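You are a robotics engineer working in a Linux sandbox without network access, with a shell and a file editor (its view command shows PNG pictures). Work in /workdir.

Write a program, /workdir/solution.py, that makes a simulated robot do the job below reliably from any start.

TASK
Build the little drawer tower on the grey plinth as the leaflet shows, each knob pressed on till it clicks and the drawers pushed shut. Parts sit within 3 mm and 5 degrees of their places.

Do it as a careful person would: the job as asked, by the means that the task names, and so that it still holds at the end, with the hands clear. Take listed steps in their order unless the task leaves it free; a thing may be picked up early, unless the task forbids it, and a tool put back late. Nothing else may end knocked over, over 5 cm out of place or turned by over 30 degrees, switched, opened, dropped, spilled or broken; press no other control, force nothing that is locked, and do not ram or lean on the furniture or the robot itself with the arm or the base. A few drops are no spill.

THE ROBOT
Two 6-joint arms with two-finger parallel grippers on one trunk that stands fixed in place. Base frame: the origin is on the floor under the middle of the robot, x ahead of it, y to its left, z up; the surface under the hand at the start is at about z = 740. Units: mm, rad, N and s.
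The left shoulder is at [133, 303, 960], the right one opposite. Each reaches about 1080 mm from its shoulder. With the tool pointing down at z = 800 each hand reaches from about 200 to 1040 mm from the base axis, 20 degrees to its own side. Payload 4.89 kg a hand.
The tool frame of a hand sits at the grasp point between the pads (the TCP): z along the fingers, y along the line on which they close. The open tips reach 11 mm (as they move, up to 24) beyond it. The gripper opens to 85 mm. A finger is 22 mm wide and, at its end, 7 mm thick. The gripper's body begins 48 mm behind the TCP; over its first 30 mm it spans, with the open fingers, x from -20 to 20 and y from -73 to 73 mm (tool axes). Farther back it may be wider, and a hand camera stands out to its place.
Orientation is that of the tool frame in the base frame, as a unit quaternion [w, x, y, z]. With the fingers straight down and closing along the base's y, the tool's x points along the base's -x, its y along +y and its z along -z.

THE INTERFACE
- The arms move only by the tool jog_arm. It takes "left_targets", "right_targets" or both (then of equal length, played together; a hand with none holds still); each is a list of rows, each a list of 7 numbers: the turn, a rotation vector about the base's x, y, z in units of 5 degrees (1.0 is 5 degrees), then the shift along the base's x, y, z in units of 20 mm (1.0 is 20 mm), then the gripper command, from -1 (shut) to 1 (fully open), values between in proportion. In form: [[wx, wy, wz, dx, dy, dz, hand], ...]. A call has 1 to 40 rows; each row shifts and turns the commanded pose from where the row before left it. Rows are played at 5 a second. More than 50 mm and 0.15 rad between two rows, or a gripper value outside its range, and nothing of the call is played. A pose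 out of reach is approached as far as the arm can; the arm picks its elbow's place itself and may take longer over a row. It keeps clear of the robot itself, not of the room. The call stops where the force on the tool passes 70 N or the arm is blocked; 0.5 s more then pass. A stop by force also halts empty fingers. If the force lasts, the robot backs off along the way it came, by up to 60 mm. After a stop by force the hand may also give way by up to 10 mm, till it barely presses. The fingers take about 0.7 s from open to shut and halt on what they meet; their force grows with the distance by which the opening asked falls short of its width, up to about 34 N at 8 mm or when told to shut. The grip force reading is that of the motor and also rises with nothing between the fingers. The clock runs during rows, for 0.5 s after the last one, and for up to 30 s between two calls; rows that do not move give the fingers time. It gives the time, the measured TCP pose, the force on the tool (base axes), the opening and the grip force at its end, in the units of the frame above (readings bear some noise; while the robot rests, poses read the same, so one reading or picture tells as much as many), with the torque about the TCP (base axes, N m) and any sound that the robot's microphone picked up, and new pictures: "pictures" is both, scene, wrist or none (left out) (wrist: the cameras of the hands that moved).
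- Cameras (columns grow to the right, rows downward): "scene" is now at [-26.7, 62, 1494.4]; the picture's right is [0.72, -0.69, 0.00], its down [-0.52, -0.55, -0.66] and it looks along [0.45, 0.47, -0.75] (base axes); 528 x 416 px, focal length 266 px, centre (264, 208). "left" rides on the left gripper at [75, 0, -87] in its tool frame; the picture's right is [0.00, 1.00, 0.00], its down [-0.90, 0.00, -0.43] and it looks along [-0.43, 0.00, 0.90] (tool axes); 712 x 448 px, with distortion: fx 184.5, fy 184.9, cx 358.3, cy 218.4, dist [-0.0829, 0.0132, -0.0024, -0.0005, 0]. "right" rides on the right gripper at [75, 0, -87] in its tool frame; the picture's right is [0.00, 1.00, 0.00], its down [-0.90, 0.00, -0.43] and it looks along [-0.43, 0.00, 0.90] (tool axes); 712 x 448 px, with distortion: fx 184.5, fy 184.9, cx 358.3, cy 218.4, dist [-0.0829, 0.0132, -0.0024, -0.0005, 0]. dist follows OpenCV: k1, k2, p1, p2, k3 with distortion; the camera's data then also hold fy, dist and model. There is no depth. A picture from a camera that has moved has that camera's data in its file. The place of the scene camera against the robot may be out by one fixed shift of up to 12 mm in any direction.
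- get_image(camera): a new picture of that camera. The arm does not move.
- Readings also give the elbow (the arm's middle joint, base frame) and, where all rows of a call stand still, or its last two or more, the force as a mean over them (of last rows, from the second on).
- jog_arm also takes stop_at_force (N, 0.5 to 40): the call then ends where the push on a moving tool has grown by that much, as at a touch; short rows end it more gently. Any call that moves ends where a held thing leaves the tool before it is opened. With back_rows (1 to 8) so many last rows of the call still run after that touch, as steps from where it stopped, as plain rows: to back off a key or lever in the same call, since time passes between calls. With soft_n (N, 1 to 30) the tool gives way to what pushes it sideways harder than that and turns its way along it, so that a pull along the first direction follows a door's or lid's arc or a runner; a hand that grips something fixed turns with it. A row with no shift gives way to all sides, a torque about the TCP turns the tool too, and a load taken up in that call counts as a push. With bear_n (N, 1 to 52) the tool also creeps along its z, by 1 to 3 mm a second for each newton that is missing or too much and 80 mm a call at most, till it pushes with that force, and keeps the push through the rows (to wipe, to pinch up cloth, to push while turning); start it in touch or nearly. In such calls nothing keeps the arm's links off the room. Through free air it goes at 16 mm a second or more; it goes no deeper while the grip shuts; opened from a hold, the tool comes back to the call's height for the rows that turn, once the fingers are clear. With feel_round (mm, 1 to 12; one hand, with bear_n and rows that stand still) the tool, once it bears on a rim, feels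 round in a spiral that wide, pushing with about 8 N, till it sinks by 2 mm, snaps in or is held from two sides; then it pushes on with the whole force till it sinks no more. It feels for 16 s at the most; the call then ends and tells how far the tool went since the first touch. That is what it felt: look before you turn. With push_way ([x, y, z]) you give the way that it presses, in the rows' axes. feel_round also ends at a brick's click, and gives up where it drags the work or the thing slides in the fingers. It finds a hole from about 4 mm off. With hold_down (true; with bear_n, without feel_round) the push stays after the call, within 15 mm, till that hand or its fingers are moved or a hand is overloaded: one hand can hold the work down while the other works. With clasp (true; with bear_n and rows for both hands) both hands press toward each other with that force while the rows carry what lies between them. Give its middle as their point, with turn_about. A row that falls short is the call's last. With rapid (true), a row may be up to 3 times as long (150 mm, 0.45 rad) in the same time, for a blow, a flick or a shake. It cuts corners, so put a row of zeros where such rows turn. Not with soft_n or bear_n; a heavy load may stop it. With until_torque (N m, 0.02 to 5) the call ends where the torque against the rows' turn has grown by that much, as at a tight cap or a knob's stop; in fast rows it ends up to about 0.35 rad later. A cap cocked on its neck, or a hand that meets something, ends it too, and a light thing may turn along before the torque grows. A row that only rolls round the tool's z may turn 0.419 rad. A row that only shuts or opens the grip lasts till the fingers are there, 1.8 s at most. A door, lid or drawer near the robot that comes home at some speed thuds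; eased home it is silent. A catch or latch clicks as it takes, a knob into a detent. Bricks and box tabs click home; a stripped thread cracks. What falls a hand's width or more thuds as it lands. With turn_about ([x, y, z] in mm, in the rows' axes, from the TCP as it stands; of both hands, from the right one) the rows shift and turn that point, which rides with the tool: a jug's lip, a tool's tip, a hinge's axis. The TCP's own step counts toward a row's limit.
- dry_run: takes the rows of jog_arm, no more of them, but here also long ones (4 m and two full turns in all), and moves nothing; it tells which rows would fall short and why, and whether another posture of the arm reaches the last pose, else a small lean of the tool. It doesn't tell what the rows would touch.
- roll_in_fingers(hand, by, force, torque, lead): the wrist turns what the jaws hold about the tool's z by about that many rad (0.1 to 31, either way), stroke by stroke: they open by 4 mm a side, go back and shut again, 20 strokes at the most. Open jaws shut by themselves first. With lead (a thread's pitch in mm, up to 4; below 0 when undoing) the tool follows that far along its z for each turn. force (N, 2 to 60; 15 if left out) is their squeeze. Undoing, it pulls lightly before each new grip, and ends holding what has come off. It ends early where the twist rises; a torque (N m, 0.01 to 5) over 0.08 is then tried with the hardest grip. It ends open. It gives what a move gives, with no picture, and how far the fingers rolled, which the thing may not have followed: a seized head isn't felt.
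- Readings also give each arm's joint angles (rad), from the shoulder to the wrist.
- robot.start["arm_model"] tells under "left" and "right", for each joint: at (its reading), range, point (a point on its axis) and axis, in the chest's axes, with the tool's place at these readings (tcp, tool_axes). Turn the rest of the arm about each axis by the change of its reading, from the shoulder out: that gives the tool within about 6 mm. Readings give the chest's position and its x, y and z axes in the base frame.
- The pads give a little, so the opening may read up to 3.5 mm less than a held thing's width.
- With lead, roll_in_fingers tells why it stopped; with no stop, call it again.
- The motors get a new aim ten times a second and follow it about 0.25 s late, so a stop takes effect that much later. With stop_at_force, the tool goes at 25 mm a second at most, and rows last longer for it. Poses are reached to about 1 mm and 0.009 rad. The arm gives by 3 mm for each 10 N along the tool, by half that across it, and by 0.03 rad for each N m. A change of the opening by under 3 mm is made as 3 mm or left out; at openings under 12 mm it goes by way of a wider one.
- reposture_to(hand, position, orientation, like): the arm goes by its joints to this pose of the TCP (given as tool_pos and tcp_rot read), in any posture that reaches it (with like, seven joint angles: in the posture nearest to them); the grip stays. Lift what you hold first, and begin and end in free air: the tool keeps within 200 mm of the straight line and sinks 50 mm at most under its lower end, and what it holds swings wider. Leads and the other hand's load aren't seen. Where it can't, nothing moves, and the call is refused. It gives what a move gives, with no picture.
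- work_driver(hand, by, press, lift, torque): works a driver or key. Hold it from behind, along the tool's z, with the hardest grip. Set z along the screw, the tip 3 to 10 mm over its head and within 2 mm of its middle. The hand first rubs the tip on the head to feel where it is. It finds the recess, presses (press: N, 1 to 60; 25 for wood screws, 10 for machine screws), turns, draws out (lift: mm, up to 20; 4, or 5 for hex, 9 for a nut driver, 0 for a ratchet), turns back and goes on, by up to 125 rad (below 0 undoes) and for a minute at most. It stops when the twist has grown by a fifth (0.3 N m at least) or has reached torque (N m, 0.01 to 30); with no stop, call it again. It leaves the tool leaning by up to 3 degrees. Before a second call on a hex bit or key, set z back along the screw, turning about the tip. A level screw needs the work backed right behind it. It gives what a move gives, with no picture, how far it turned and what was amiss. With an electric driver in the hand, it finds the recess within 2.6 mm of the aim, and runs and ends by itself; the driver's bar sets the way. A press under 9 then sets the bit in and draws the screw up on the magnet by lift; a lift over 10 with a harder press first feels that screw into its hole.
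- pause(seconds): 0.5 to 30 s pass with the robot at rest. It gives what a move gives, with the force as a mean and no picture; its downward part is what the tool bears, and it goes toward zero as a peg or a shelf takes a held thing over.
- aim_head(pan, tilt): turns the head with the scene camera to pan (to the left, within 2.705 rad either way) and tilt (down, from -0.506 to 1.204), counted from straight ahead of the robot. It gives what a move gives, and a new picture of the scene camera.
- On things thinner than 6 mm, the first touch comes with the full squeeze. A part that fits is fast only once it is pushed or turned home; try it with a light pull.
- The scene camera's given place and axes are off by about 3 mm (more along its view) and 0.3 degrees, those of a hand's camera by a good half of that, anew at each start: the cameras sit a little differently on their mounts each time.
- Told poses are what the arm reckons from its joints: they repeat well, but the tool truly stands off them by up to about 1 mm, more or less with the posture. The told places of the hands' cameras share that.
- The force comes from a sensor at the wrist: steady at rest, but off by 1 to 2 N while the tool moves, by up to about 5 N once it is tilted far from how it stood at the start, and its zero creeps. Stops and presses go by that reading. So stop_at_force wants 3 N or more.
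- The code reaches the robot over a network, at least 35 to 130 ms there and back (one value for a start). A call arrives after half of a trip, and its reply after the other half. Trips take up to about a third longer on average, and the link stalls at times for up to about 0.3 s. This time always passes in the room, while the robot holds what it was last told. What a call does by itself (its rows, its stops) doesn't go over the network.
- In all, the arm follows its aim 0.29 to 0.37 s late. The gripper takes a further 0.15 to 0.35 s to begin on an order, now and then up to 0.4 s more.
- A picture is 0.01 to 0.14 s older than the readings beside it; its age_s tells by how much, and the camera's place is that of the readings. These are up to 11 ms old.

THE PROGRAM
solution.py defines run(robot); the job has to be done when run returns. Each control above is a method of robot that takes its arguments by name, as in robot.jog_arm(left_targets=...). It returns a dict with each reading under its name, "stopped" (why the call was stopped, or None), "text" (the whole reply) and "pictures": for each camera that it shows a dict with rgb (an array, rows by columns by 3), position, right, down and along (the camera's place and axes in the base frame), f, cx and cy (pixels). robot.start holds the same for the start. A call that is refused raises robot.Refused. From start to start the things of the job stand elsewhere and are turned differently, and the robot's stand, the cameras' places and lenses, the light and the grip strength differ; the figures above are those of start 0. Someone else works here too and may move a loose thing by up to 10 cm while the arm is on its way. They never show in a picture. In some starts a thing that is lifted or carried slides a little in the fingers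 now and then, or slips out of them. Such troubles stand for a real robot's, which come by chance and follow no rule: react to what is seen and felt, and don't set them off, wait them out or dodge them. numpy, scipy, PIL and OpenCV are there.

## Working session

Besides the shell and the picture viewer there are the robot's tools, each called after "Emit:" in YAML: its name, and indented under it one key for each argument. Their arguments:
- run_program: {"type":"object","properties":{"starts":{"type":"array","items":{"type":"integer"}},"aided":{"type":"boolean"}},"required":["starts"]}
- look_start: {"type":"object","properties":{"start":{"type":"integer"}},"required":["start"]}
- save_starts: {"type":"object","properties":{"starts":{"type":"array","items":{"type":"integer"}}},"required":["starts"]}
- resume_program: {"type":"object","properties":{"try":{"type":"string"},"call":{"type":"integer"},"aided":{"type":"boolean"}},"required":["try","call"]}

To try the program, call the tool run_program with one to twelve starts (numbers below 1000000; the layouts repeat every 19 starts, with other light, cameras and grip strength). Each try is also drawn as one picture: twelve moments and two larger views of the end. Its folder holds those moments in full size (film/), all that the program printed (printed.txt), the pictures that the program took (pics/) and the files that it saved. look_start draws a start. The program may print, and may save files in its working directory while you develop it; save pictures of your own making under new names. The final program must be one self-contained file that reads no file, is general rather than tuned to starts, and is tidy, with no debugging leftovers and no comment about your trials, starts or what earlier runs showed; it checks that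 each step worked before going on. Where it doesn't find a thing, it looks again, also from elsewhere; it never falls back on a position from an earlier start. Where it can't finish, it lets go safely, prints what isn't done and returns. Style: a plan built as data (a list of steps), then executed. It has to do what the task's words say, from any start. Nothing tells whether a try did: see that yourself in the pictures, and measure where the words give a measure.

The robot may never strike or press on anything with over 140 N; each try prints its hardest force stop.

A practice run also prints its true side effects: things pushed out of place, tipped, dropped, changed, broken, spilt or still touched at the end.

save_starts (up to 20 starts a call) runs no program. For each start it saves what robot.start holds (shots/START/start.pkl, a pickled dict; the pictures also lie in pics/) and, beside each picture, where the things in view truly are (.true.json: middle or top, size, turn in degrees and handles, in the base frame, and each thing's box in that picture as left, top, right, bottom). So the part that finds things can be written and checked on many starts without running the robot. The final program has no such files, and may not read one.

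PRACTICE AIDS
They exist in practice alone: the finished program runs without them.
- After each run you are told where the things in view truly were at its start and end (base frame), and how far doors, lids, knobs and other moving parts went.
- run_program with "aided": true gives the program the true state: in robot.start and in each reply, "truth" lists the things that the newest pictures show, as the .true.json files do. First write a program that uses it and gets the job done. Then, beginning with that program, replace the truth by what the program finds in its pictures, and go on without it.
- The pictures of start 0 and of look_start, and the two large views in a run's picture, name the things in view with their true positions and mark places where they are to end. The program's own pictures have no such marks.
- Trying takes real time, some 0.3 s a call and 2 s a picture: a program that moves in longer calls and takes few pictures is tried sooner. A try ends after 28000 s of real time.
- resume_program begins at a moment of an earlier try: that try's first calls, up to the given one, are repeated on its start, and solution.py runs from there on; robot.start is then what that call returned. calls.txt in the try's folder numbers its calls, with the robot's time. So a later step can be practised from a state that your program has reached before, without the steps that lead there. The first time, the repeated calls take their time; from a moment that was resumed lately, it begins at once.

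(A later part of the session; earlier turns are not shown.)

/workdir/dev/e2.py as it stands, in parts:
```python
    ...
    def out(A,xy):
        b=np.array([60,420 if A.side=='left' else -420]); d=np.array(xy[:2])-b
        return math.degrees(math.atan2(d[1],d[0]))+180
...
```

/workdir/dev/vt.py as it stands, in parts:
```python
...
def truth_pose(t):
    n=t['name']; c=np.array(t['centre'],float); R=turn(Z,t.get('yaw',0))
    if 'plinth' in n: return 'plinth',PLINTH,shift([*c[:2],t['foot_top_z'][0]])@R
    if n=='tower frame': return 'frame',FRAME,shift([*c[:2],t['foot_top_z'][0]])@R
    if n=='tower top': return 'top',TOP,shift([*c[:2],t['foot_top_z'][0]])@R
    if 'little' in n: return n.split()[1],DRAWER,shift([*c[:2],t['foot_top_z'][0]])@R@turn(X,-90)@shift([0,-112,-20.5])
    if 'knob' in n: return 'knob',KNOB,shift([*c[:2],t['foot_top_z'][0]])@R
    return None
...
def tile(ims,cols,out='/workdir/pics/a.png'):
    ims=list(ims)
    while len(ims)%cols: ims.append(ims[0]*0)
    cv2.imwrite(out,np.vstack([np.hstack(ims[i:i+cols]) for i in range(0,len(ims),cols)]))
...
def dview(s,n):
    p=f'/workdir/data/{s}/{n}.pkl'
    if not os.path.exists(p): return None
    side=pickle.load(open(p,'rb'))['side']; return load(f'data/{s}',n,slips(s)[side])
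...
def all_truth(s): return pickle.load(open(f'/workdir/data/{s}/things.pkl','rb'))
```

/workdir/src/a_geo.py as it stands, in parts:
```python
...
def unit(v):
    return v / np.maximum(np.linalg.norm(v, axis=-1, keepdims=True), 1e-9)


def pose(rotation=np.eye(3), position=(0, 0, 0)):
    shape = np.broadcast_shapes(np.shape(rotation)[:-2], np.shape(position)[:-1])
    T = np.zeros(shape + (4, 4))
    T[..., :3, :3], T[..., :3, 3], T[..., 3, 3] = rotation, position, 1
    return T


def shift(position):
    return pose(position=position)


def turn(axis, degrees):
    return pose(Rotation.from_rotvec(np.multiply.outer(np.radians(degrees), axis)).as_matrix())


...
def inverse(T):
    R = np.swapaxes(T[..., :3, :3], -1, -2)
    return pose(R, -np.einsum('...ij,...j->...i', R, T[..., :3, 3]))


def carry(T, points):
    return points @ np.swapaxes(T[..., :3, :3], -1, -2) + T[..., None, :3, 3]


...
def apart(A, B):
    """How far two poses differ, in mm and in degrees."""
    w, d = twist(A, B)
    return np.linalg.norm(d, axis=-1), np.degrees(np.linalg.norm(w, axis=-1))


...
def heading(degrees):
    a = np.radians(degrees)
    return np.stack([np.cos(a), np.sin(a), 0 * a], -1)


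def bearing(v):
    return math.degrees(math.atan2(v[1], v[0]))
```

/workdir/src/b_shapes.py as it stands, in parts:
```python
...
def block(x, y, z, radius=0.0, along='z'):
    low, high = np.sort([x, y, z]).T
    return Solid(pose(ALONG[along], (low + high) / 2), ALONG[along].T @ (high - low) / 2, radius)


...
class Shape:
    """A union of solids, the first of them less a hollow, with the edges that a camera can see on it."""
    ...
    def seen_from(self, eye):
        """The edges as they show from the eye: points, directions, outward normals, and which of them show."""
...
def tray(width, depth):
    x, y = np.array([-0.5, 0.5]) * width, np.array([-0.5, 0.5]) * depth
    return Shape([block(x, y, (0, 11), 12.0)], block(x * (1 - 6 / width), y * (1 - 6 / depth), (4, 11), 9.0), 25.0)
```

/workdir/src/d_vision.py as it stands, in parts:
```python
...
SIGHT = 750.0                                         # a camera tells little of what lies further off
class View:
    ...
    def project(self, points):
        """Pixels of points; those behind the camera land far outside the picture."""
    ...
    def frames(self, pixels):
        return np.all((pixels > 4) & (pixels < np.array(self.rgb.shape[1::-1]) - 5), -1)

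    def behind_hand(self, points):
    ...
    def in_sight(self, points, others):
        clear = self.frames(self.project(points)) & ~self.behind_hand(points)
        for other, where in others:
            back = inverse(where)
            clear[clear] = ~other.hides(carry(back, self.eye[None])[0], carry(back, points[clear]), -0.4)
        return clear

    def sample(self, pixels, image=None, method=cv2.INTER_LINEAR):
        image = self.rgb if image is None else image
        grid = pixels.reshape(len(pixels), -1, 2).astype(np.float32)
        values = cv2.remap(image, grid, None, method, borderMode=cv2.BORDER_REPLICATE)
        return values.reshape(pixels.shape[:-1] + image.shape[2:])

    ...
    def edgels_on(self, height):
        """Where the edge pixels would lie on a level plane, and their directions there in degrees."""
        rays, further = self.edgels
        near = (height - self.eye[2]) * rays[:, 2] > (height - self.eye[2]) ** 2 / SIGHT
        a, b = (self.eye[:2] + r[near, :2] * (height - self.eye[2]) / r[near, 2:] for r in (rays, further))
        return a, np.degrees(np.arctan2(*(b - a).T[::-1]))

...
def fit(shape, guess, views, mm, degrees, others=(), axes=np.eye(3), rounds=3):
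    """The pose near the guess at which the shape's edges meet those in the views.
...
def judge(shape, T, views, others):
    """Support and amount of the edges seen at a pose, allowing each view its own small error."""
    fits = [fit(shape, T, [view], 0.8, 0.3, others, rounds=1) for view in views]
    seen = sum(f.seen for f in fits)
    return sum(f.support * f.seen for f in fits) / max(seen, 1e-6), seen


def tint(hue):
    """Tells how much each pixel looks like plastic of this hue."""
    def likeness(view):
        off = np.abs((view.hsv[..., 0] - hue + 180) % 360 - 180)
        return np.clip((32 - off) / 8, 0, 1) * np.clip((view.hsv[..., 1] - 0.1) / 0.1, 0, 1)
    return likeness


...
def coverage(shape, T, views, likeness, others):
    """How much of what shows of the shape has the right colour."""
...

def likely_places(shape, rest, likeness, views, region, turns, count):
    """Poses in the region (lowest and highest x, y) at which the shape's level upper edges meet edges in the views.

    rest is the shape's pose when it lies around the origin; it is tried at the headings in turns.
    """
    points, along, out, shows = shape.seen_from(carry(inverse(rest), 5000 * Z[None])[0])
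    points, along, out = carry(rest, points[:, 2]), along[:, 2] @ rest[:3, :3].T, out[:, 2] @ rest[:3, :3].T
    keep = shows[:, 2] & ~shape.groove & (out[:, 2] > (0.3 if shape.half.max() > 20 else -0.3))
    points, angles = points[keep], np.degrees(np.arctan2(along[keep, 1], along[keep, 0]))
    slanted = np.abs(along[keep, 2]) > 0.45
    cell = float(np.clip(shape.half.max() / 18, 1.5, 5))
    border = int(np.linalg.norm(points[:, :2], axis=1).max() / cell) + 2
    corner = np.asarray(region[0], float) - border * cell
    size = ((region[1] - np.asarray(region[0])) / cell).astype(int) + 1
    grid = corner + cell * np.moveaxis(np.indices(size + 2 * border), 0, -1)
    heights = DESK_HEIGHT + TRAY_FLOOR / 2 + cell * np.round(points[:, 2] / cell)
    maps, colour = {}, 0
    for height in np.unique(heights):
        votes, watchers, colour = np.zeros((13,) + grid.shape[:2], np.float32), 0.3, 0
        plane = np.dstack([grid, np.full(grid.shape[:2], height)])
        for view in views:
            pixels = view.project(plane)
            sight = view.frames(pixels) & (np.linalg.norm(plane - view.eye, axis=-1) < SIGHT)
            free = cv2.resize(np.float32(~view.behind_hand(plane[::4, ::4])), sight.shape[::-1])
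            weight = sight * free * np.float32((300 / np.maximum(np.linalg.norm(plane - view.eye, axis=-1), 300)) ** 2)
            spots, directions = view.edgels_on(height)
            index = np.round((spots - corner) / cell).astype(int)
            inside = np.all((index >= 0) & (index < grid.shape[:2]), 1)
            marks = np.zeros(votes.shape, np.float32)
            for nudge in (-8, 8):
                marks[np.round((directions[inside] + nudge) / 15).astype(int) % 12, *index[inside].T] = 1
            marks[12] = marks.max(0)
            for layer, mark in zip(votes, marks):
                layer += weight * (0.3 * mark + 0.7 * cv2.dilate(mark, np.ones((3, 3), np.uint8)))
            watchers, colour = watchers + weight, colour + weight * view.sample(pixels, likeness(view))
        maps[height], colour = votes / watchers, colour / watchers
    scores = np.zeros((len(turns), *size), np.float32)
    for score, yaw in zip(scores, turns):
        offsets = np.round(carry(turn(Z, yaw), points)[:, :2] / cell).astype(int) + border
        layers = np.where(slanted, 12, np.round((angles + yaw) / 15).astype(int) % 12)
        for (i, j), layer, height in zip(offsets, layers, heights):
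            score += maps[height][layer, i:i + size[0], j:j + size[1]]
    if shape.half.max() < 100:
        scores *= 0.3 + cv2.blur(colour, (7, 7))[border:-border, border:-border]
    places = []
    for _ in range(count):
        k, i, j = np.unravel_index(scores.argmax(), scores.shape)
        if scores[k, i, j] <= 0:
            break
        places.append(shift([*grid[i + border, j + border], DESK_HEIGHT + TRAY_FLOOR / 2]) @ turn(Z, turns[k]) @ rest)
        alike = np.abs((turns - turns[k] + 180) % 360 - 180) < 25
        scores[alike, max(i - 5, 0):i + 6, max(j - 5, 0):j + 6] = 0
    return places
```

View /workdir/pics/a.png

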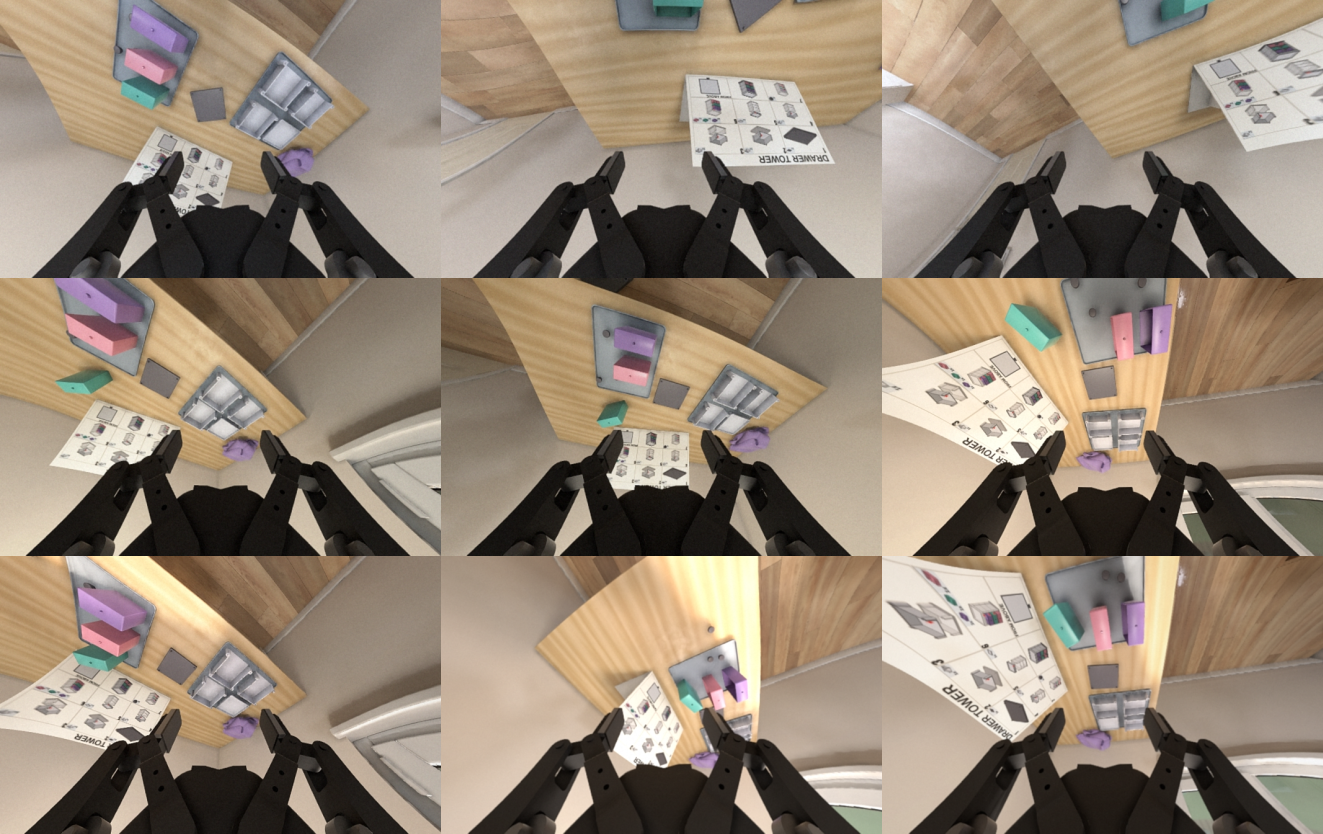

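```bash
cd /workdir; export OMP_NUM_THREADS=1 OPENBLAS_NUM_THREADS=1
sed -i 's/(0.3 if shape.half.max() > 20 else -0.3)/(-0.3 if shape in (KNOB, LEAFLET) else 0.3)/' src/d_vision.py
cat > dev/t1.py <<'E'
exec(open('/workdir/dev/vt.py').read())
for s in range(int(sys.argv[1]),19,2):
    V=[dview(s,n) for n in 's0 s1 s2 s3 s4'.split()]
    t=[t for t in all_truth(s) if 'leaflet' in t['name']][0]
    T0=shift([*t['centre'][:2],740])@turn(Z,t['yaw'])
    t0=time.time()
    P=likely_places(LEAFLET,np.eye(4),grey,V,np.array([[250,-600],[1300,1200]]),np.arange(0,360,3),6)
    t1=time.time(); out=[]
    for g in P:
        f=fit(LEAFLET,g,V,(8,8,2),(.5,.5,3)); sup,seen=judge(LEAFLET,f.pose,V,[]); d,a=apart(f.pose,T0)
        out.append(f'{d:.0f}/{a:.0f} s{sup:.2f} n{seen:.0f} c{coverage(LEAFLET,f.pose,V,grey,[]):.2f}')
    print(s,f'{t1-t0:.1f}s',' | '.join(out[:4]),flush=True)
E
python dev/t1.py 0 > /tmp/o0 & python dev/t1.py 1 > /tmp/o1; wait; cat /tmp/o0 /tmp/o1 | sort -n
```

```text
0 2.1s 214/1 s0.30 n208 c0.53 | 183/1 s0.26 n203 c0.55 | 245/1 s0.29 n210 c0.52 | 333/178 s0.26 n162 c0.66
1 2.1s 317/173 s0.24 n178 c0.15 | 282/173 s0.20 n194 c0.03 | 288/171 s0.21 n185 c0.12 | 354/179 s0.30 n173 c0.13
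2 2.0s 377/169 s0.35 n184 c0.43 | 388/169 s0.34 n178 c0.44 | 1050/101 s0.19 n103 c0.99 | 374/169 s0.32 n189 c0.47
3 1.9s 1093/82 s0.25 n121 c0.99 | 549/8 s0.35 n152 c0.46 | 1042/82 s0.23 n137 c0.99 | 522/8 s0.36 n170 c0.52
4 1.9s 422/179 s0.20 n192 c0.28 | 529/179 s0.20 n201 c0.28 | 568/178 s0.17 n187 c0.34 | 383/180 s0.23 n194 c0.35
5 1.9s 302/169 s0.21 n242 c0.50 | 871/171 s0.25 n167 c0.25 | 343/169 s0.21 n248 c0.41 | 196/180 s0.34 n203 c0.55
6 2.0s 1070/105 s0.22 n122 c0.99 | 1038/105 s0.21 n130 c0.99 | 1013/105 s0.19 n137 c0.99 | 334/166 s0.22 n199 c0.58
7 2.0s 1025/87 s0.17 n101 c0.99 | 992/87 s0.17 n110 c0.99 | 443/3 s0.43 n190 c0.66 | 452/3 s0.46 n196 c0.63
8 1.8s 1079/81 s0.13 n106 c0.99 | 1131/81 s0.15 n92 c0.99 | 1032/81 s0.22 n151 c1.00 | 998/81 s0.20 n164 c0.97
9 1.9s 367/161 s0.24 n209 c0.45 | 463/159 s0.20 n194 c0.42 | 493/157 s0.20 n194 c0.47 | 194/180 s0.42 n204 c0.70
10 1.6s 1018/100 s0.28 n135 c0.99 | 487/10 s0.51 n178 c0.57 | 523/10 s0.40 n166 c0.51 | 1076/100 s0.20 n93 c0.99
11 1.8s 559/7 s0.42 n176 c0.79 | 560/7 s0.46 n169 c0.80 | 1230/83 s0.19 n104 c0.99 | 571/7 s0.40 n185 c0.83
12 1.8s 1133/87 s0.23 n127 c0.99 | 553/3 s0.36 n198 c0.54 | 1055/87 s0.19 n151 c0.96 | 588/3 s0.28 n172 c0.41
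13 1.7s 558/4 s0.48 n173 c0.48 | 605/5 s0.39 n144 c0.44 | 437/174 s0.32 n176 c0.47 | 567/4 s0.46 n164 c0.50
14 1.8s 995/81 s0.28 n133 c0.99 | 1052/81 s0.30 n115 c0.99 | 949/81 s0.24 n149 c0.99 | 477/9 s0.41 n196 c0.47
15 1.8s 565/2 s0.37 n162 c0.32 | 573/2 s0.41 n192 c0.33 | 1176/92 s0.28 n131 c0.99 | 576/2 s0.43 n199 c0.34
16 1.9s 4/0 s0.83 n161 c0.99 | 315/165 s0.21 n185 c0.42 | 332/167 s0.21 n174 c0.47 | 186/4 s0.24 n208 c0.31
17 1.9s 1123/97 s0.19 n103 c0.99 | 512/7 s0.35 n162 c0.39 | 1059/97 s0.22 n152 c0.98 | 508/7 s0.37 n167 c0.41
18 2.0s 570/7 s0.36 n138 c0.35 | 1054/83 s0.20 n101 c0.99 | 524/7 s0.47 n190 c0.35 | 498/7 s0.50 n178 c0.45
```

```bash
cd /workdir; export OMP_NUM_THREADS=1 OPENBLAS_NUM_THREADS=1
python - <<'E'
s=open('src/d_vision.py').read()
i=s.index('def likely_places')
s=s[:i]+'''def likely_places(shape, rest, likeness, views, region, turns, count):
    """Poses in the region (lowest and highest x, y) at which the shape's upper edges and colour show in the views.

    rest is the shape's pose when it lies around the origin; it is tried at the headings in turns.
    """
    points, along, out, shows = shape.seen_from(carry(inverse(rest), 5000 * Z[None])[0])
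    points, along, out = carry(rest, points[:, 2]), along[:, 2] @ rest[:3, :3].T, out[:, 2] @ rest[:3, :3].T
    keep = shows[:, 2] & ~shape.groove & (out[:, 2] > (-0.3 if shape in (KNOB, LEAFLET) else 0.3)) & (points[:, 2] < 125)
    points, angles = points[keep], np.degrees(np.arctan2(along[keep, 1], along[keep, 0]))
    slanted = np.abs(along[keep, 2]) > 0.45
    inner = 0.7 * points[::3] + 0.3 * (points.max(0) + points.min(0)) / 2
    cell = float(np.clip(shape.half.max() / 18, 1.5, 5))
    border = int(np.linalg.norm(points[:, :2], axis=1).max() / cell) + 2
    corner = np.asarray(region[0], float) - border * cell
    size = ((region[1] - np.asarray(region[0])) / cell).astype(int) + 1
    grid = corner + cell * np.moveaxis(np.indices(size + 2 * border), 0, -1)

    @functools.cache
    def evidence(level):
        """On a level plane: twelve maps of edges by direction, one of any edges, and one of the colour."""
        height = DESK_HEIGHT + TRAY_FLOOR / 2 + cell * level
        votes, watchers = np.zeros((14,) + grid.shape[:2], np.float32), 0.3
        plane = np.dstack([grid, np.full(grid.shape[:2], height)])
        for view in views:
            pixels, distance = view.project(plane), np.linalg.norm(plane - view.eye, axis=-1)
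            free = cv2.resize(np.float32(~view.behind_hand(plane[::4, ::4])), distance.shape[::-1])
            weight = view.frames(pixels) * (distance < SIGHT) * free * np.float32(np.minimum(300 / distance, 1) ** 2)
            spots, directions = view.edgels_on(height)
            index = np.round((spots - corner) / cell).astype(int)
            within = np.all((index >= 0) & (index < grid.shape[:2]), 1)
            marks = np.zeros((13,) + grid.shape[:2], np.float32)
            for nudge in (-8, 8):
                marks[np.round((directions[within] + nudge) / 15).astype(int) % 12, *index[within].T] = 1
            marks[12] = marks.max(0)
            for layer, mark in zip(votes, marks):
                layer += weight * (0.3 * mark + 0.7 * cv2.dilate(mark, np.ones((3, 3), np.uint8)))
            votes[13] += weight * view.sample(pixels, likeness(view))
            watchers = watchers + weight
        return votes / watchers

    def gather(spots, layers, yaw):
        cells = np.round(carry(turn(Z, yaw), spots) / cell).astype(int) + (border, border, 0)
        return sum(evidence(k)[layer, i:i + size[0], j:j + size[1]] for (i, j, k), layer in zip(cells, layers))

    scores = np.array([gather(points, np.where(slanted, 12, np.round((angles + yaw) / 15).astype(int) % 12), yaw)
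                       * (0.2 * len(inner) + gather(inner, [13] * len(inner), yaw)) for yaw in turns])
    places = []
    while len(places) < count and scores.max() > 0:
        k, i, j = np.unravel_index(scores.argmax(), scores.shape)
        places.append(shift([*grid[i + border, j + border], DESK_HEIGHT + TRAY_FLOOR / 2]) @ turn(Z, turns[k]) @ rest)
        alike, near = np.abs((turns - turns[k] + 180) % 360 - 180) < 25, int(max(5, 0.3 * shape.half.max() / cell))
        scores[alike, max(i - near, 0):i + near + 1, max(j - near, 0):j + near + 1] = 0
    return places
'''
open('src/d_vision.py','w').write(s)
E
python dev/t1.py 0 > /tmp/o0 & python dev/t1.py 1 > /tmp/o1; wait; cat /tmp/o0 /tmp/o1 | sort -n
```

```text
0 1.7s 2/1 s0.84 n166 c0.99 | 60/0 s0.47 n160 c0.92 | 72/1 s0.50 n157 c0.96 | 378/178 s0.29 n164 c0.66
1 1.6s 3/0 s0.90 n176 c1.00 | 70/0 s0.50 n171 c0.92 | 100/180 s0.31 n183 c0.95 | 435/170 s0.30 n188 c0.71
2 1.8s 190/180 s0.52 n172 c0.92 | 7/1 s0.76 n135 c0.99 | 386/170 s0.31 n182 c0.45 | 325/13 s0.30 n171 c0.66
3 1.5s 3/1 s0.84 n143 c1.00 | 477/8 s0.40 n213 c0.68 | 1042/82 s0.23 n137 c0.99 | 430/4 s0.26 n168 c0.56
4 1.5s 4/1 s0.86 n167 c0.99 | 49/1 s0.49 n164 c0.97 | 53/1 s0.44 n165 c0.88 | 449/105 s0.34 n125 c0.53
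5 1.7s 2/1 s0.77 n165 c1.00 | 52/1 s0.39 n166 c0.92 | 71/1 s0.41 n159 c0.93 | 121/172 s0.18 n220 c0.80
6 1.5s 4/0 s0.75 n143 c1.00 | 191/180 s0.42 n181 c0.88 | 206/180 s0.33 n176 c0.81 | 98/0 s0.43 n152 c0.89
7 2.0s 4/1 s0.80 n149 c0.99 | 221/93 s0.26 n171 c0.70 | 464/3 s0.43 n202 c0.65 | 259/4 s0.29 n167 c0.53
8 1.6s 3/0 s0.77 n140 c1.00 | 913/81 s0.13 n179 c0.93 | 1047/81 s0.21 n145 c0.99 | 809/82 s0.15 n177 c0.90
9 1.6s 3/0 s0.86 n159 c1.00 | 195/180 s0.37 n211 c0.68 | 54/1 s0.46 n157 c0.93 | 72/0 s0.48 n153 c0.90
10 1.7s 190/179 s0.52 n160 c0.93 | 461/10 s0.41 n207 c0.77 | 459/80 s0.29 n183 c0.84 | 2/1 s0.78 n139 c1.00
11 1.7s 625/7 s0.34 n190 c0.91 | 577/7 s0.42 n201 c0.85 | 493/2 s0.27 n157 c0.78 | 695/173 s0.26 n225 c0.75
12 1.7s 3/0 s0.80 n125 c0.98 | 196/180 s0.46 n136 c0.91 | 619/90 s0.28 n160 c0.77 | 453/1 s0.26 n194 c0.51
13 1.8s 916/85 s0.22 n172 c0.98 | 473/162 s0.30 n188 c0.56 | 1032/86 s0.18 n144 c0.97 | 360/22 s0.26 n190 c0.41
14 1.9s 5/1 s0.87 n154 c0.97 | 965/81 s0.27 n139 c0.99 | 842/81 s0.19 n174 c0.95 | 391/99 s0.36 n169 c0.71
15 1.9s 1/0 s0.84 n132 c1.00 | 612/6 s0.30 n175 c0.77 | 190/179 s0.48 n163 c0.90 | 1052/91 s0.15 n172 c0.98
16 1.7s 4/0 s0.83 n161 c0.99 | 55/2 s0.45 n168 c0.91 | 47/1 s0.50 n156 c0.98 | 110/180 s0.22 n195 c0.81
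17 1.7s 4/1 s0.84 n153 c0.99 | 188/179 s0.52 n178 c0.88 | 422/9 s0.30 n172 c0.52 | 479/17 s0.26 n167 c0.67
18 1.7s 788/81 s0.16 n140 c0.96 | 419/5 s0.28 n169 c0.54 | 897/83 s0.14 n145 c0.94 | 1001/83 s0.29 n142 c0.99
```

```bash
cd /workdir; export OMP_NUM_THREADS=1 OPENBLAS_NUM_THREADS=1
cat > dev/t2.py <<'E'
exec(open('/workdir/dev/vt.py').read())
ims=[]
for s in range(19):
    V=[v for v in (dview(s,n) for n in 's0 s1 s2 s3 s4 c0 c1 c2 c3'.split()) if v]
    P=np.array([t for t in all_truth(s) if 'plinth' in t['name']][0]['centre'],float); P[2]=740
    res=10; g=np.dstack([*np.meshgrid(np.arange(1700,-300,-res),np.arange(1600,-900,-res),indexing='ij'),np.full((200,250),740.)])
    yes=0;no=0;acc=0;sats=[]
    for v in V:
        h=v.hsv; woody=(np.abs(h[...,0]-35)<20)&(h[...,1]>0.2)
        ring=P+np.concatenate([r*heading(np.arange(0,360,10)) for r in (120,170,220)]); ring=ring[v.in_sight(ring,[])]
        if len(ring)<20: continue
        sat=np.quantile(v.sample(v.project(ring),h)[:,0,1] if 0 else v.sample(v.project(ring),h)[:,1],.7); sats.append(sat)
        w=np.float32(woody&(h[...,1]>0.75*sat))
        d=np.linalg.norm(g-v.eye,axis=-1); ok=v.in_sight(g,[])&(d<1000)
        px=v.project(g); val=v.sample(px,w); yes=yes+ok*val; no=no+ok*(1-val); acc=acc+ok[...,None]*v.sample(px)
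    im=(acc/(yes+no+1e-6)[...,None])[...,::-1].clip(0,255).astype(np.uint8).copy()
    m=cv2.morphologyEx(np.uint8(yes>0.5*(yes+no)+0.3),cv2.MORPH_OPEN,np.ones((5,5),np.uint8))
    cv2.drawContours(im,cv2.findContours(m,cv2.RETR_LIST,cv2.CHAIN_APPROX_NONE)[0],-1,(0,0,255),1)
    for y in (420,-420): cv2.circle(im,(int((1600-y)/res),int((1700-60)/res)),6,(255,0,0),2)
    cv2.putText(im,f'{s} {min(sats):.2f}-{max(sats):.2f}',(3,15),0,.5,(0,255,255),1); ims.append(im)
tile(ims,5)
E
python dev/t2.py
```

```text
(no output)
```

View /workdir/pics/a.png

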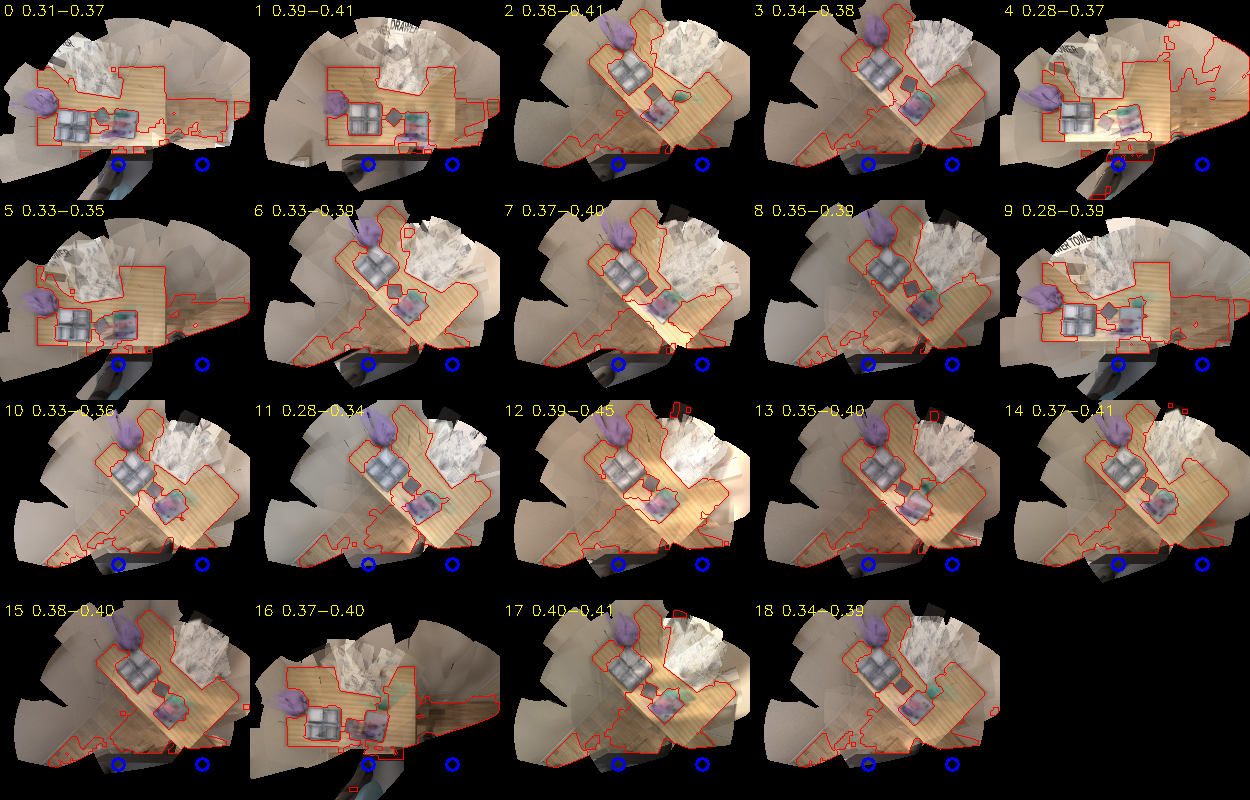

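```bash
cd /workdir; export OMP_NUM_THREADS=1 OPENBLAS_NUM_THREADS=1
cat > dev/t2.py <<'E'
exec(open('/workdir/dev/vt.py').read())
def wood(view): return np.float32((np.abs(view.hsv[...,0]-35)<20)&(view.hsv[...,1]>0.25))
mk=lambda d:Shape([block((-d['a'],d['a']),(-d['b'],d['b']),(-20,0))],piece=50.)
DESK=mk(dict(a=645,b=395))
for s in range(int(sys.argv[1]),19,2):
    V=[v for v in (dview(s,n) for n in 's0 s1 s2 s3 s4 c0 c1'.split()) if v]
    P=np.array([t for t in all_truth(s) if 'plinth' in t['name']][0]['centre'],float)[:2]
    t0=time.time()
    C=likely_places(DESK,shift([0,0,-2]),wood,V,np.array([P-400,P+400]),np.arange(0,180,1),3); t1=time.time(); out=[]
    for g in C:
        f=fit(DESK,g,V,(10,10,.1),(.01,.01,1)); sup,seen=judge(DESK,f.pose,V,[])
        out.append(f'{f.pose[:2,3].round()} {bearing(f.pose[:3,0]):.1f} s{sup:.2f} n{seen:.0f}')
        if len(out)==1:
            best=max(((fit(mk(dict(a=a,b=b)),f.pose,V,(10,10,.1),(.01,.01,1),rounds=2).support,a,b) for a in (635,640,645,650,655) for b in (385,390,395,400)))
    print(s,f'{t1-t0:.1f}s',' | '.join(out),np.round(best,2),flush=True)
E
python dev/t2.py 0 > /tmp/o0 & python dev/t2.py 1 > /tmp/o1; wait; cat /tmp/o0 /tmp/o1 | sort -n
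```

```text
0 1.3s [638. 595.] 90.1 s0.53 n283 | [391. 344.] 0.2 s0.45 n255 | [394. 594.] 90.2 s0.35 n232 [  0.41 640.   395.  ]
1 1.2s [637. 196.] 89.8 s0.47 n276 | [426. 197.] 89.4 s0.37 n231 | [636. -46.] 89.8 s0.31 n267 [  0.41 645.   395.  ]
2 1.2s [904.   7.] 44.7 s0.58 n313 | [711. 189.] 47.0 s0.25 n275 | [376. -21.] 42.0 s0.27 n224 [  0.45 640.   390.  ]
3 1.0s [942. -26.] 45.2 s0.53 n318 | [653. 236.] 49.4 s0.18 n248 | [506.  56.] 134.9 s0.26 n219 [  0.46 650.   400.  ]
4 1.0s [685. 547.] 90.1 s0.54 n306 | [686. 161.] 90.1 s0.31 n277 | [328. 210.] 89.2 s0.29 n208 [  0.43 645.   400.  ]
5 1.1s [638. 597.] 90.0 s0.51 n295 | [641. 200.] 89.9 s0.28 n267 | [403. 348.] -0.2 s0.44 n244 [  0.4 640.  400. ]
6 1.0s [940.  43.] 44.8 s0.51 n321 | [746. 224.] 47.0 s0.16 n274 | [599.  32.] 134.8 s0.24 n258 [  0.4 640.  400. ]
7 1.1s [906.   8.] 45.0 s0.57 n316 | [712. 193.] 46.6 s0.22 n279 | [419.  35.] 42.4 s0.37 n231 [  0.46 645.   390.  ]
8 1.0s [944. -94.] 45.1 s0.43 n338 | [703. 153.] 43.4 s0.18 n268 | [443. -96.] 42.7 s0.21 n235 [  0.36 640.   400.  ]
9 0.9s [688. 546.] 90.0 s0.54 n299 | [688. 337.] 90.0 s0.33 n282 | [443. 545.] 90.1 s0.38 n240 [  0.41 645.   400.  ]
10 0.9s [906. -64.] 45.1 s0.59 n339 | [694. 147.] 45.3 s0.27 n268 | [420. -54.] 41.9 s0.25 n234 [  0.5 645.  395. ]
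11 1.0s [786.  61.] 44.9 s0.34 n293 | [ 530. -170.] 41.6 s0.31 n249 | [520. 154.] 130.9 s0.30 n246 [  0.29 645.   400.  ]
12 0.9s [784. 214.] 41.8 s0.27 n277 | [489. 282.] 132.9 s0.29 n238 | [ 794. -104.] 44.9 s0.43 n289 [  0.25 635.   395.  ]
13 1.0s [769. 143.] 45.4 s0.30 n272 | [ 511. -118.] 45.3 s0.31 n243 | [507. 242.] 136.4 s0.24 n251 [  0.28 645.   400.  ]
14 0.9s [941.  43.] 44.9 s0.57 n320 | [494. 136.] 135.1 s0.29 n252 | [709. -33.] 43.8 s0.25 n271 [  0.5 650.  400. ]
15 1.0s [743.  89.] 46.7 s0.31 n280 | [ 480. -145.] 41.5 s0.28 n241 | [503. 185.] 134.0 s0.25 n244 [  0.27 645.   395.  ]
16 1.0s [635. 595.] 90.0 s0.49 n300 | [635. 386.] 89.9 s0.30 n294 | [417. 593.] 90.5 s0.33 n232 [  0.42 640.   400.  ]
17 1.0s [942. -28.] 44.9 s0.57 n350 | [719. 185.] 47.3 s0.23 n279 | [505.  58.] 134.7 s0.29 n246 [  0.48 645.   400.  ]
18 1.0s [942. -26.] 45.1 s0.58 n336 | [505.  54.] 135.4 s0.31 n244 | [710. 218.] 42.5 s0.24 n270 [  0.48 640.   400.  ]
```

```bash
cd /workdir; export OMP_NUM_THREADS=1 OPENBLAS_NUM_THREADS=1
cat > src/e_finding.py <<'E'


# ---------------------------------------------------------------- finding the things

Kind = namedtuple('Kind', 'shape likeness period rests lookalikes')


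def kind(shape, likeness, period, rests=(np.eye(4),), lookalikes=()):
    """period: the turn about its z after which it is the same; rests: how it can lie, the usual way first."""
    corners = [carry(R, shape.corners) for R in rests]
    rests = [shift(-np.append(c[:, :2].mean(0), c[:, 2].min())) @ R for c, R in zip(corners, rests)]
    return Kind(shape, likeness, period, rests, lookalikes)


BOX_RESTS = [turn(X, 0), turn(X, -90), turn(Y, 90), turn(Y, -90), turn(X, 180)]
KINDS = {
    'frame tray': kind(tray(310, 310), grey, 90),
    'drawer tray': kind(tray(220, 270), grey, 180),
    'leaflet': kind(LEAFLET, grey, 360),
    'plinth': kind(PLINTH, grey, 180, lookalikes=(90,)),
    'frame': kind(FRAME, grey, 360, BOX_RESTS, (90, 180, 270)),
    'top': kind(TOP, grey, 180, BOX_RESTS[::4], (90,)),
    'knob': kind(KNOB, grey, 0, [turn(X, 0), turn(X, 90), turn(X, 180)]),
    **{f'{colour} drawer': kind(DRAWER, tint(hue), 360, [BOX_RESTS[1], BOX_RESTS[0]] + BOX_RESTS[2:])
       for colour, hue in (('pink', 350), ('teal', 165), ('purple', 275))},
}


def kind_of(name):
    return KINDS[name.rstrip(' 0123456789')]


def centre_of(shape, T):
    return carry(T, shape.middle[None])[..., 0, :]


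def neighbours(shape, T, things):
    """Those of the things (shape, pose) that stand near enough to hide some of this one."""
    return [(other, where) for other, where in things if other.half[2] > 6 and other is not shape or where is not T
            and np.linalg.norm(centre_of(other, where) - centre_of(shape, T)) < other.half.max() + shape.half.max() + 120]


def overlap(shape, T, other, where):
    inner = shape.middle + 0.8 * shape.half * (np.indices((4, 4, 4)).reshape(3, -1).T / 1.5 - 1)
    return np.all(np.abs(carry(inverse(where) @ T, inner) - other.middle) < other.half, 1).any()


def best_views(shape, T, views, others, count=4):
    """The views that show most of the shape, near ones first."""
    def worth(view):
        points = carry(T, shape.corners)
        return view.in_sight(points, others).sum() / np.linalg.norm(points.mean(0) - view.eye) ** 2
    return sorted(views, key=worth, reverse=True)[:count]


def hollowness(T, views, others):
    """Above zero where the drawer's side that should be open looks darker than its closed one."""
    spots = np.array(list(itertools.product((-30, -10, 10, 30), (12, 22, 32, 42), (0,))), float)
    front = carry(T, spots[:, [0, 2, 1]] * (1, 1, 0.7))
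    votes = 0.0
    for view, (sign, height) in itertools.product(views, ((1, DRAWER_HEIGHT), (-1, 0))):
        side = carry(T, spots + height * Z)
        facing = sign * unit(view.eye - side.mean(0)) @ T[:3, 2]
        side, top = side[view.in_sight(side, others)], front[view.in_sight(front, others)]
        if facing > 0.15 and len(side) > 3 and len(top) > 3:
            ratio = np.divide(*(np.median(view.sample(view.project(p), view.hsv[..., 2])) for p in (side, top)))
            nearness = (250 / np.linalg.norm(view.eye - side.mean(0))) ** 2
            votes += sign * np.clip(0.45 - ratio, -0.2, 0.2) * min(facing, 0.5) * len(side) * nearness
    return votes


def inspect(sort, guess, views, things):
    """Fits a thing near a rough guess. Returns how well the pictures bear it out, and its pose."""
    shape = sort.shape
    others = neighbours(shape, guess, things)
    views = best_views(shape, guess, views, others)
    loose = max(2.5, min(shape.half.max() / 12, 8))
    T = fit(shape, guess, views, (loose, loose, 2.5), (1.5, 1.5, 3), others).pose
    if shape is DRAWER and T[2, 1] < -0.9 and hollowness(T, views, others) < 0:
        T = T @ shift(shape.middle) @ turn(Y, 180) @ shift(-shape.middle)
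    support, seen = judge(shape, T, views, others)
    enough = min(shape.half.max() / 3, 15)
    return support * seen / (seen + enough) * min(1.0, coverage(shape, T, views, sort.likeness, others) / 0.8), T


def recognise(names, views, region, things, fallen=False):
    """Poses of the named things in the region, among known things (shape, pose); those not seen are left out."""
    offers = []
    for label, sort in KINDS.items():
        number = sum(kind_of(name) is sort for name in names)
        for rest in sort.rests[:None if fallen else 1] if number else ():
            step = np.clip(330 // sort.shape.half.max(), 3, 30)
            turns = np.arange(0, sort.period or (180 if abs(rest[2, 2]) < 0.5 else 1), step)
            for guess in likely_places(sort.shape, rest, sort.likeness, views, region, turns, 4 + 6 * number):
                offers.append((*inspect(sort, guess, views, things), label))
    found = {}
    for score, T, label in sorted(offers, key=lambda offer: -offer[0]):
        sort, taken = KINDS[label], things + [(kind_of(n).shape, P) for n, P in found.items()]
        free = [name for name in names if kind_of(name) is sort and name not in found]
        if free and score > 0.0 and not any(overlap(sort.shape, T, *t) for t in taken if t[0].half[2] > 6):
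            found[free[0]] = T
            SCORES[free[0]] = score
    return found
SCORES={}
E
python - <<'E'
s=open('/workdir/src/e_finding.py').read()
a=s.index("    return [(other, where) for other, where in things if other.half[2] > 6 and other is not")
b=s.index("def overlap")
s=s[:a]+'''    reach = shape.half.max() + 120
    return [(other, where) for other, where in things if where is not T and other.half[2] > 6
            and np.linalg.norm(centre_of(other, where) - centre_of(shape, T)) < other.half.max() + reach]


'''+s[b:]
open('/workdir/src/e_finding.py','w').write(s)
E
cat >> dev/vt.py <<'E'
def truth_things(ts):
    out={};n={'frame':0,'knob':0}
    for t in ts:
        x=truth_pose(t); name=t['name']
        if x:
            k=x[0]
            if k in n: n[k]+=1; k=f'{k} {n[k]}'
            if x[1] is DRAWER: k+=' drawer'
            out[k]=x[2]
        elif name in('frame tray','drawer tray','leaflet'): out[name]=shift([*t['centre'][:2],740])@turn(Z,t['yaw'])
    return out
def err(name,T,truth):
    s=kind_of(name); best=None
    for n,P in truth.items():
        if kind_of(n) is s:
            for a in np.arange(0,360,s.period or 2):
                d=np.linalg.norm(centre_of(s.shape,T)-centre_of(s.shape,P)); an=apart(T,P@turn(Z,a))[1]
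                if best is None or d+an*.01<best[0]+best[1]*.01: best=(d,an)
    return best or (999,999)
E
cat > dev/t3.py <<'E'
exec(open('/workdir/dev/vt.py').read())
for s in range(int(sys.argv[1]),19,2):
    S=[dview(s,n) for n in 's0 s1 s2 s3 s4'.split()]; V=S+[v for v in (dview(s,n) for n in 'c0 c1 c2 c3'.split()) if v]
    tr=truth_things(all_truth(s)); t0=time.time(); F={}
    known=lambda:[(kind_of(n).shape,T) for n,T in F.items()]
    around=lambda T,r:np.array([T[:2,3]-r,T[:2,3]+r])
    F.update(recognise(['frame tray','drawer tray'],S,np.array([[250,-450],[1200,1100]]),[]))
    mid=(F['frame tray']+F['drawer tray'])/2
    F.update(recognise(['plinth'],S,around(mid,200),known()))
    F.update(recognise(['leaflet'],S,around(mid,550),known())); t1=time.time()
    F.update(recognise(['frame 1','frame 2','frame 3','top'],V,around(F['frame tray'],230),known())); t2=time.time()
    F.update(recognise(['pink drawer','teal drawer','purple drawer'],V,around(F['drawer tray'],280),known())); t3=time.time()
    F.update(recognise(['knob 1','knob 2','knob 3'],V,around(F['drawer tray'],280),known())); t4=time.time()
    o=[]
    for n,T in F.items():
        d,a=err(n,T,tr); o.append(f"{n[:2]}{'' if d<6 and a<8 else f'!!{d:.0f}/{a:.0f}'} {SCORES[n]:.2f}")
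    print(s,f'{t1-t0:.0f} {t2-t1:.0f} {t3-t2:.0f} {t4-t3:.0f}s',' '.join(o),flush=True)
E
python dev/t3.py 0 > /tmp/o0 2>&1 & python dev/t3.py 1 > /tmp/o1 2>&1; wait; cat /tmp/o0 /tmp/o1 | sort -n
```

```text
0 6 6 5 1s fr 0.52 dr!!463/3 0.46 pl!!272/53 0.45 le 0.76 fr 0.71 fr 0.63 to 0.59 pu!!659/3 0.17 pi!!389/1 0.00 te!!286/2 0.00 kn!!355/1 0.31 kn!!552/1 0.30 kn!!567/1 0.24
1 6 6 4 1s fr 0.57 dr 0.49 pl 0.72 le 0.79 fr 0.78 fr 0.73 fr 0.73 to 0.68 pi 0.74 pu 0.70 te 0.64 kn 0.68 kn 0.66 kn 0.59
2 7 7 6 1s dr 0.60 fr 0.54 pl 0.72 le 0.63 fr 0.71 fr 0.69 fr 0.67 to 0.58 te 0.70 pu 0.69 pi 0.69 kn 0.71 kn 0.62 kn 0.62
3 6 6 5 1s fr 0.44 dr 0.38 pl 0.65 le 0.74 fr 0.56 fr 0.51 to 0.51 fr 0.50 pu 0.67 te 0.65 pi 0.60 kn 0.60 kn 0.57 kn 0.54
4 7 7 5 1s fr 0.53 dr 0.46 pl 0.52 le 0.78 fr 0.65 fr 0.62 fr 0.58 te 0.67 pi!!2/179 0.62 pu 0.39 kn 0.64 kn 0.61 kn 0.52
5 7 7 6 1s fr 0.48 dr 0.41 pl 0.45 le 0.73 fr 0.57 fr 0.55 fr 0.49 to!!7/89 0.41 pu 0.64 pi 0.64 te 0.62 kn 0.52 kn 0.49 kn 0.47
6 7 6 5 1s dr 0.44 fr 0.42 pl 0.66 le 0.64 fr 0.51 fr 0.50 to 0.44 fr 0.44 pu 0.69 te 0.63 pi 0.63 kn 0.63 kn 0.62 kn 0.61
7 7 7 5 1s fr 0.57 dr 0.51 pl 0.75 le 0.70 fr 0.76 fr 0.74 fr 0.72 to 0.60 pu 0.71 te 0.61 pi 0.61 kn 0.65 kn 0.60 kn 0.58
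8 7 7 5 1s fr 0.41 dr 0.36 pl 0.65 le 0.68 fr 0.53 fr 0.50 to 0.45 fr 0.43 pu 0.69 pi 0.66 te 0.60 kn 0.63 kn 0.61 kn 0.58
9 7 7 5 1s dr 0.54 fr 0.54 pl 0.72 le 0.77 fr 0.76 fr 0.72 fr 0.62 to 0.59 pi 0.67 pu 0.65 te 0.61 kn 0.68 kn 0.58 kn 0.56
10 8 7 5 1s fr 0.54 dr 0.46 pl 0.71 le 0.70 fr 0.70 fr 0.67 fr 0.63 to 0.57 pu 0.68 pi 0.66 te 0.58 kn 0.64 kn 0.62 kn 0.60
11 8 7 6 1s fr 0.59 dr 0.50 pl 0.70 le!!557/7 0.43 fr 0.76 fr 0.71 fr 0.70 to 0.63 pi 0.66 te 0.65 kn 0.62 kn 0.58 kn!!304/0 0.46
12 8 6 4 1s fr 0.48 dr 0.46 pl 0.69 le 0.70 fr 0.60 fr 0.55 to 0.53 fr 0.53 pi!!1/180 0.75 te 0.60 pu 0.52 kn 0.63 kn 0.57 kn 0.55
13 8 7 5 1s fr 0.56 dr 0.55 pl 0.71 le!!1016/86 0.27 fr 0.75 fr 0.70 fr 0.68 to 0.61 pi!!0/180 0.68 te 0.63 pu 0.57 kn 0.60 kn 0.58 kn 0.46
14 6 7 6 1s fr 0.53 dr 0.52 pl 0.71 le 0.78 fr 0.75 fr 0.71 fr 0.67 to 0.60 pu 0.68 te 0.66 pi 0.64 kn 0.63 kn 0.57 kn 0.56
15 7 7 5 1s fr 0.44 dr 0.39 pl 0.67 le 0.76 fr 0.57 fr 0.54 fr 0.51 to!!7/89 0.49 pi 0.71 pu 0.69 te 0.60 kn 0.70 kn 0.59 kn 0.52
16 8 7 5 1s fr!!7/1 0.47 dr 0.46 pl 0.44 le 0.74 fr 0.58 fr 0.54 fr 0.46 to!!9/90 0.41 te 0.67 pu 0.62 pi 0.61 kn 0.63 kn 0.57 kn 0.57
17 7 7 5 1s dr 0.53 fr 0.53 pl 0.72 le 0.75 fr 0.70 fr 0.67 to 0.60 fr 0.58 pu 0.69 pi 0.64 te 0.57 kn 0.66 kn 0.60 kn 0.60
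18 7 7 5 1s dr 0.57 fr 0.54 pl 0.72 le!!6/0 0.70 fr 0.72 fr 0.68 fr 0.65 to 0.60 pi!!2/180 0.69 pu 0.66 te 0.65 kn 0.70 kn 0.69 kn 0.65
```

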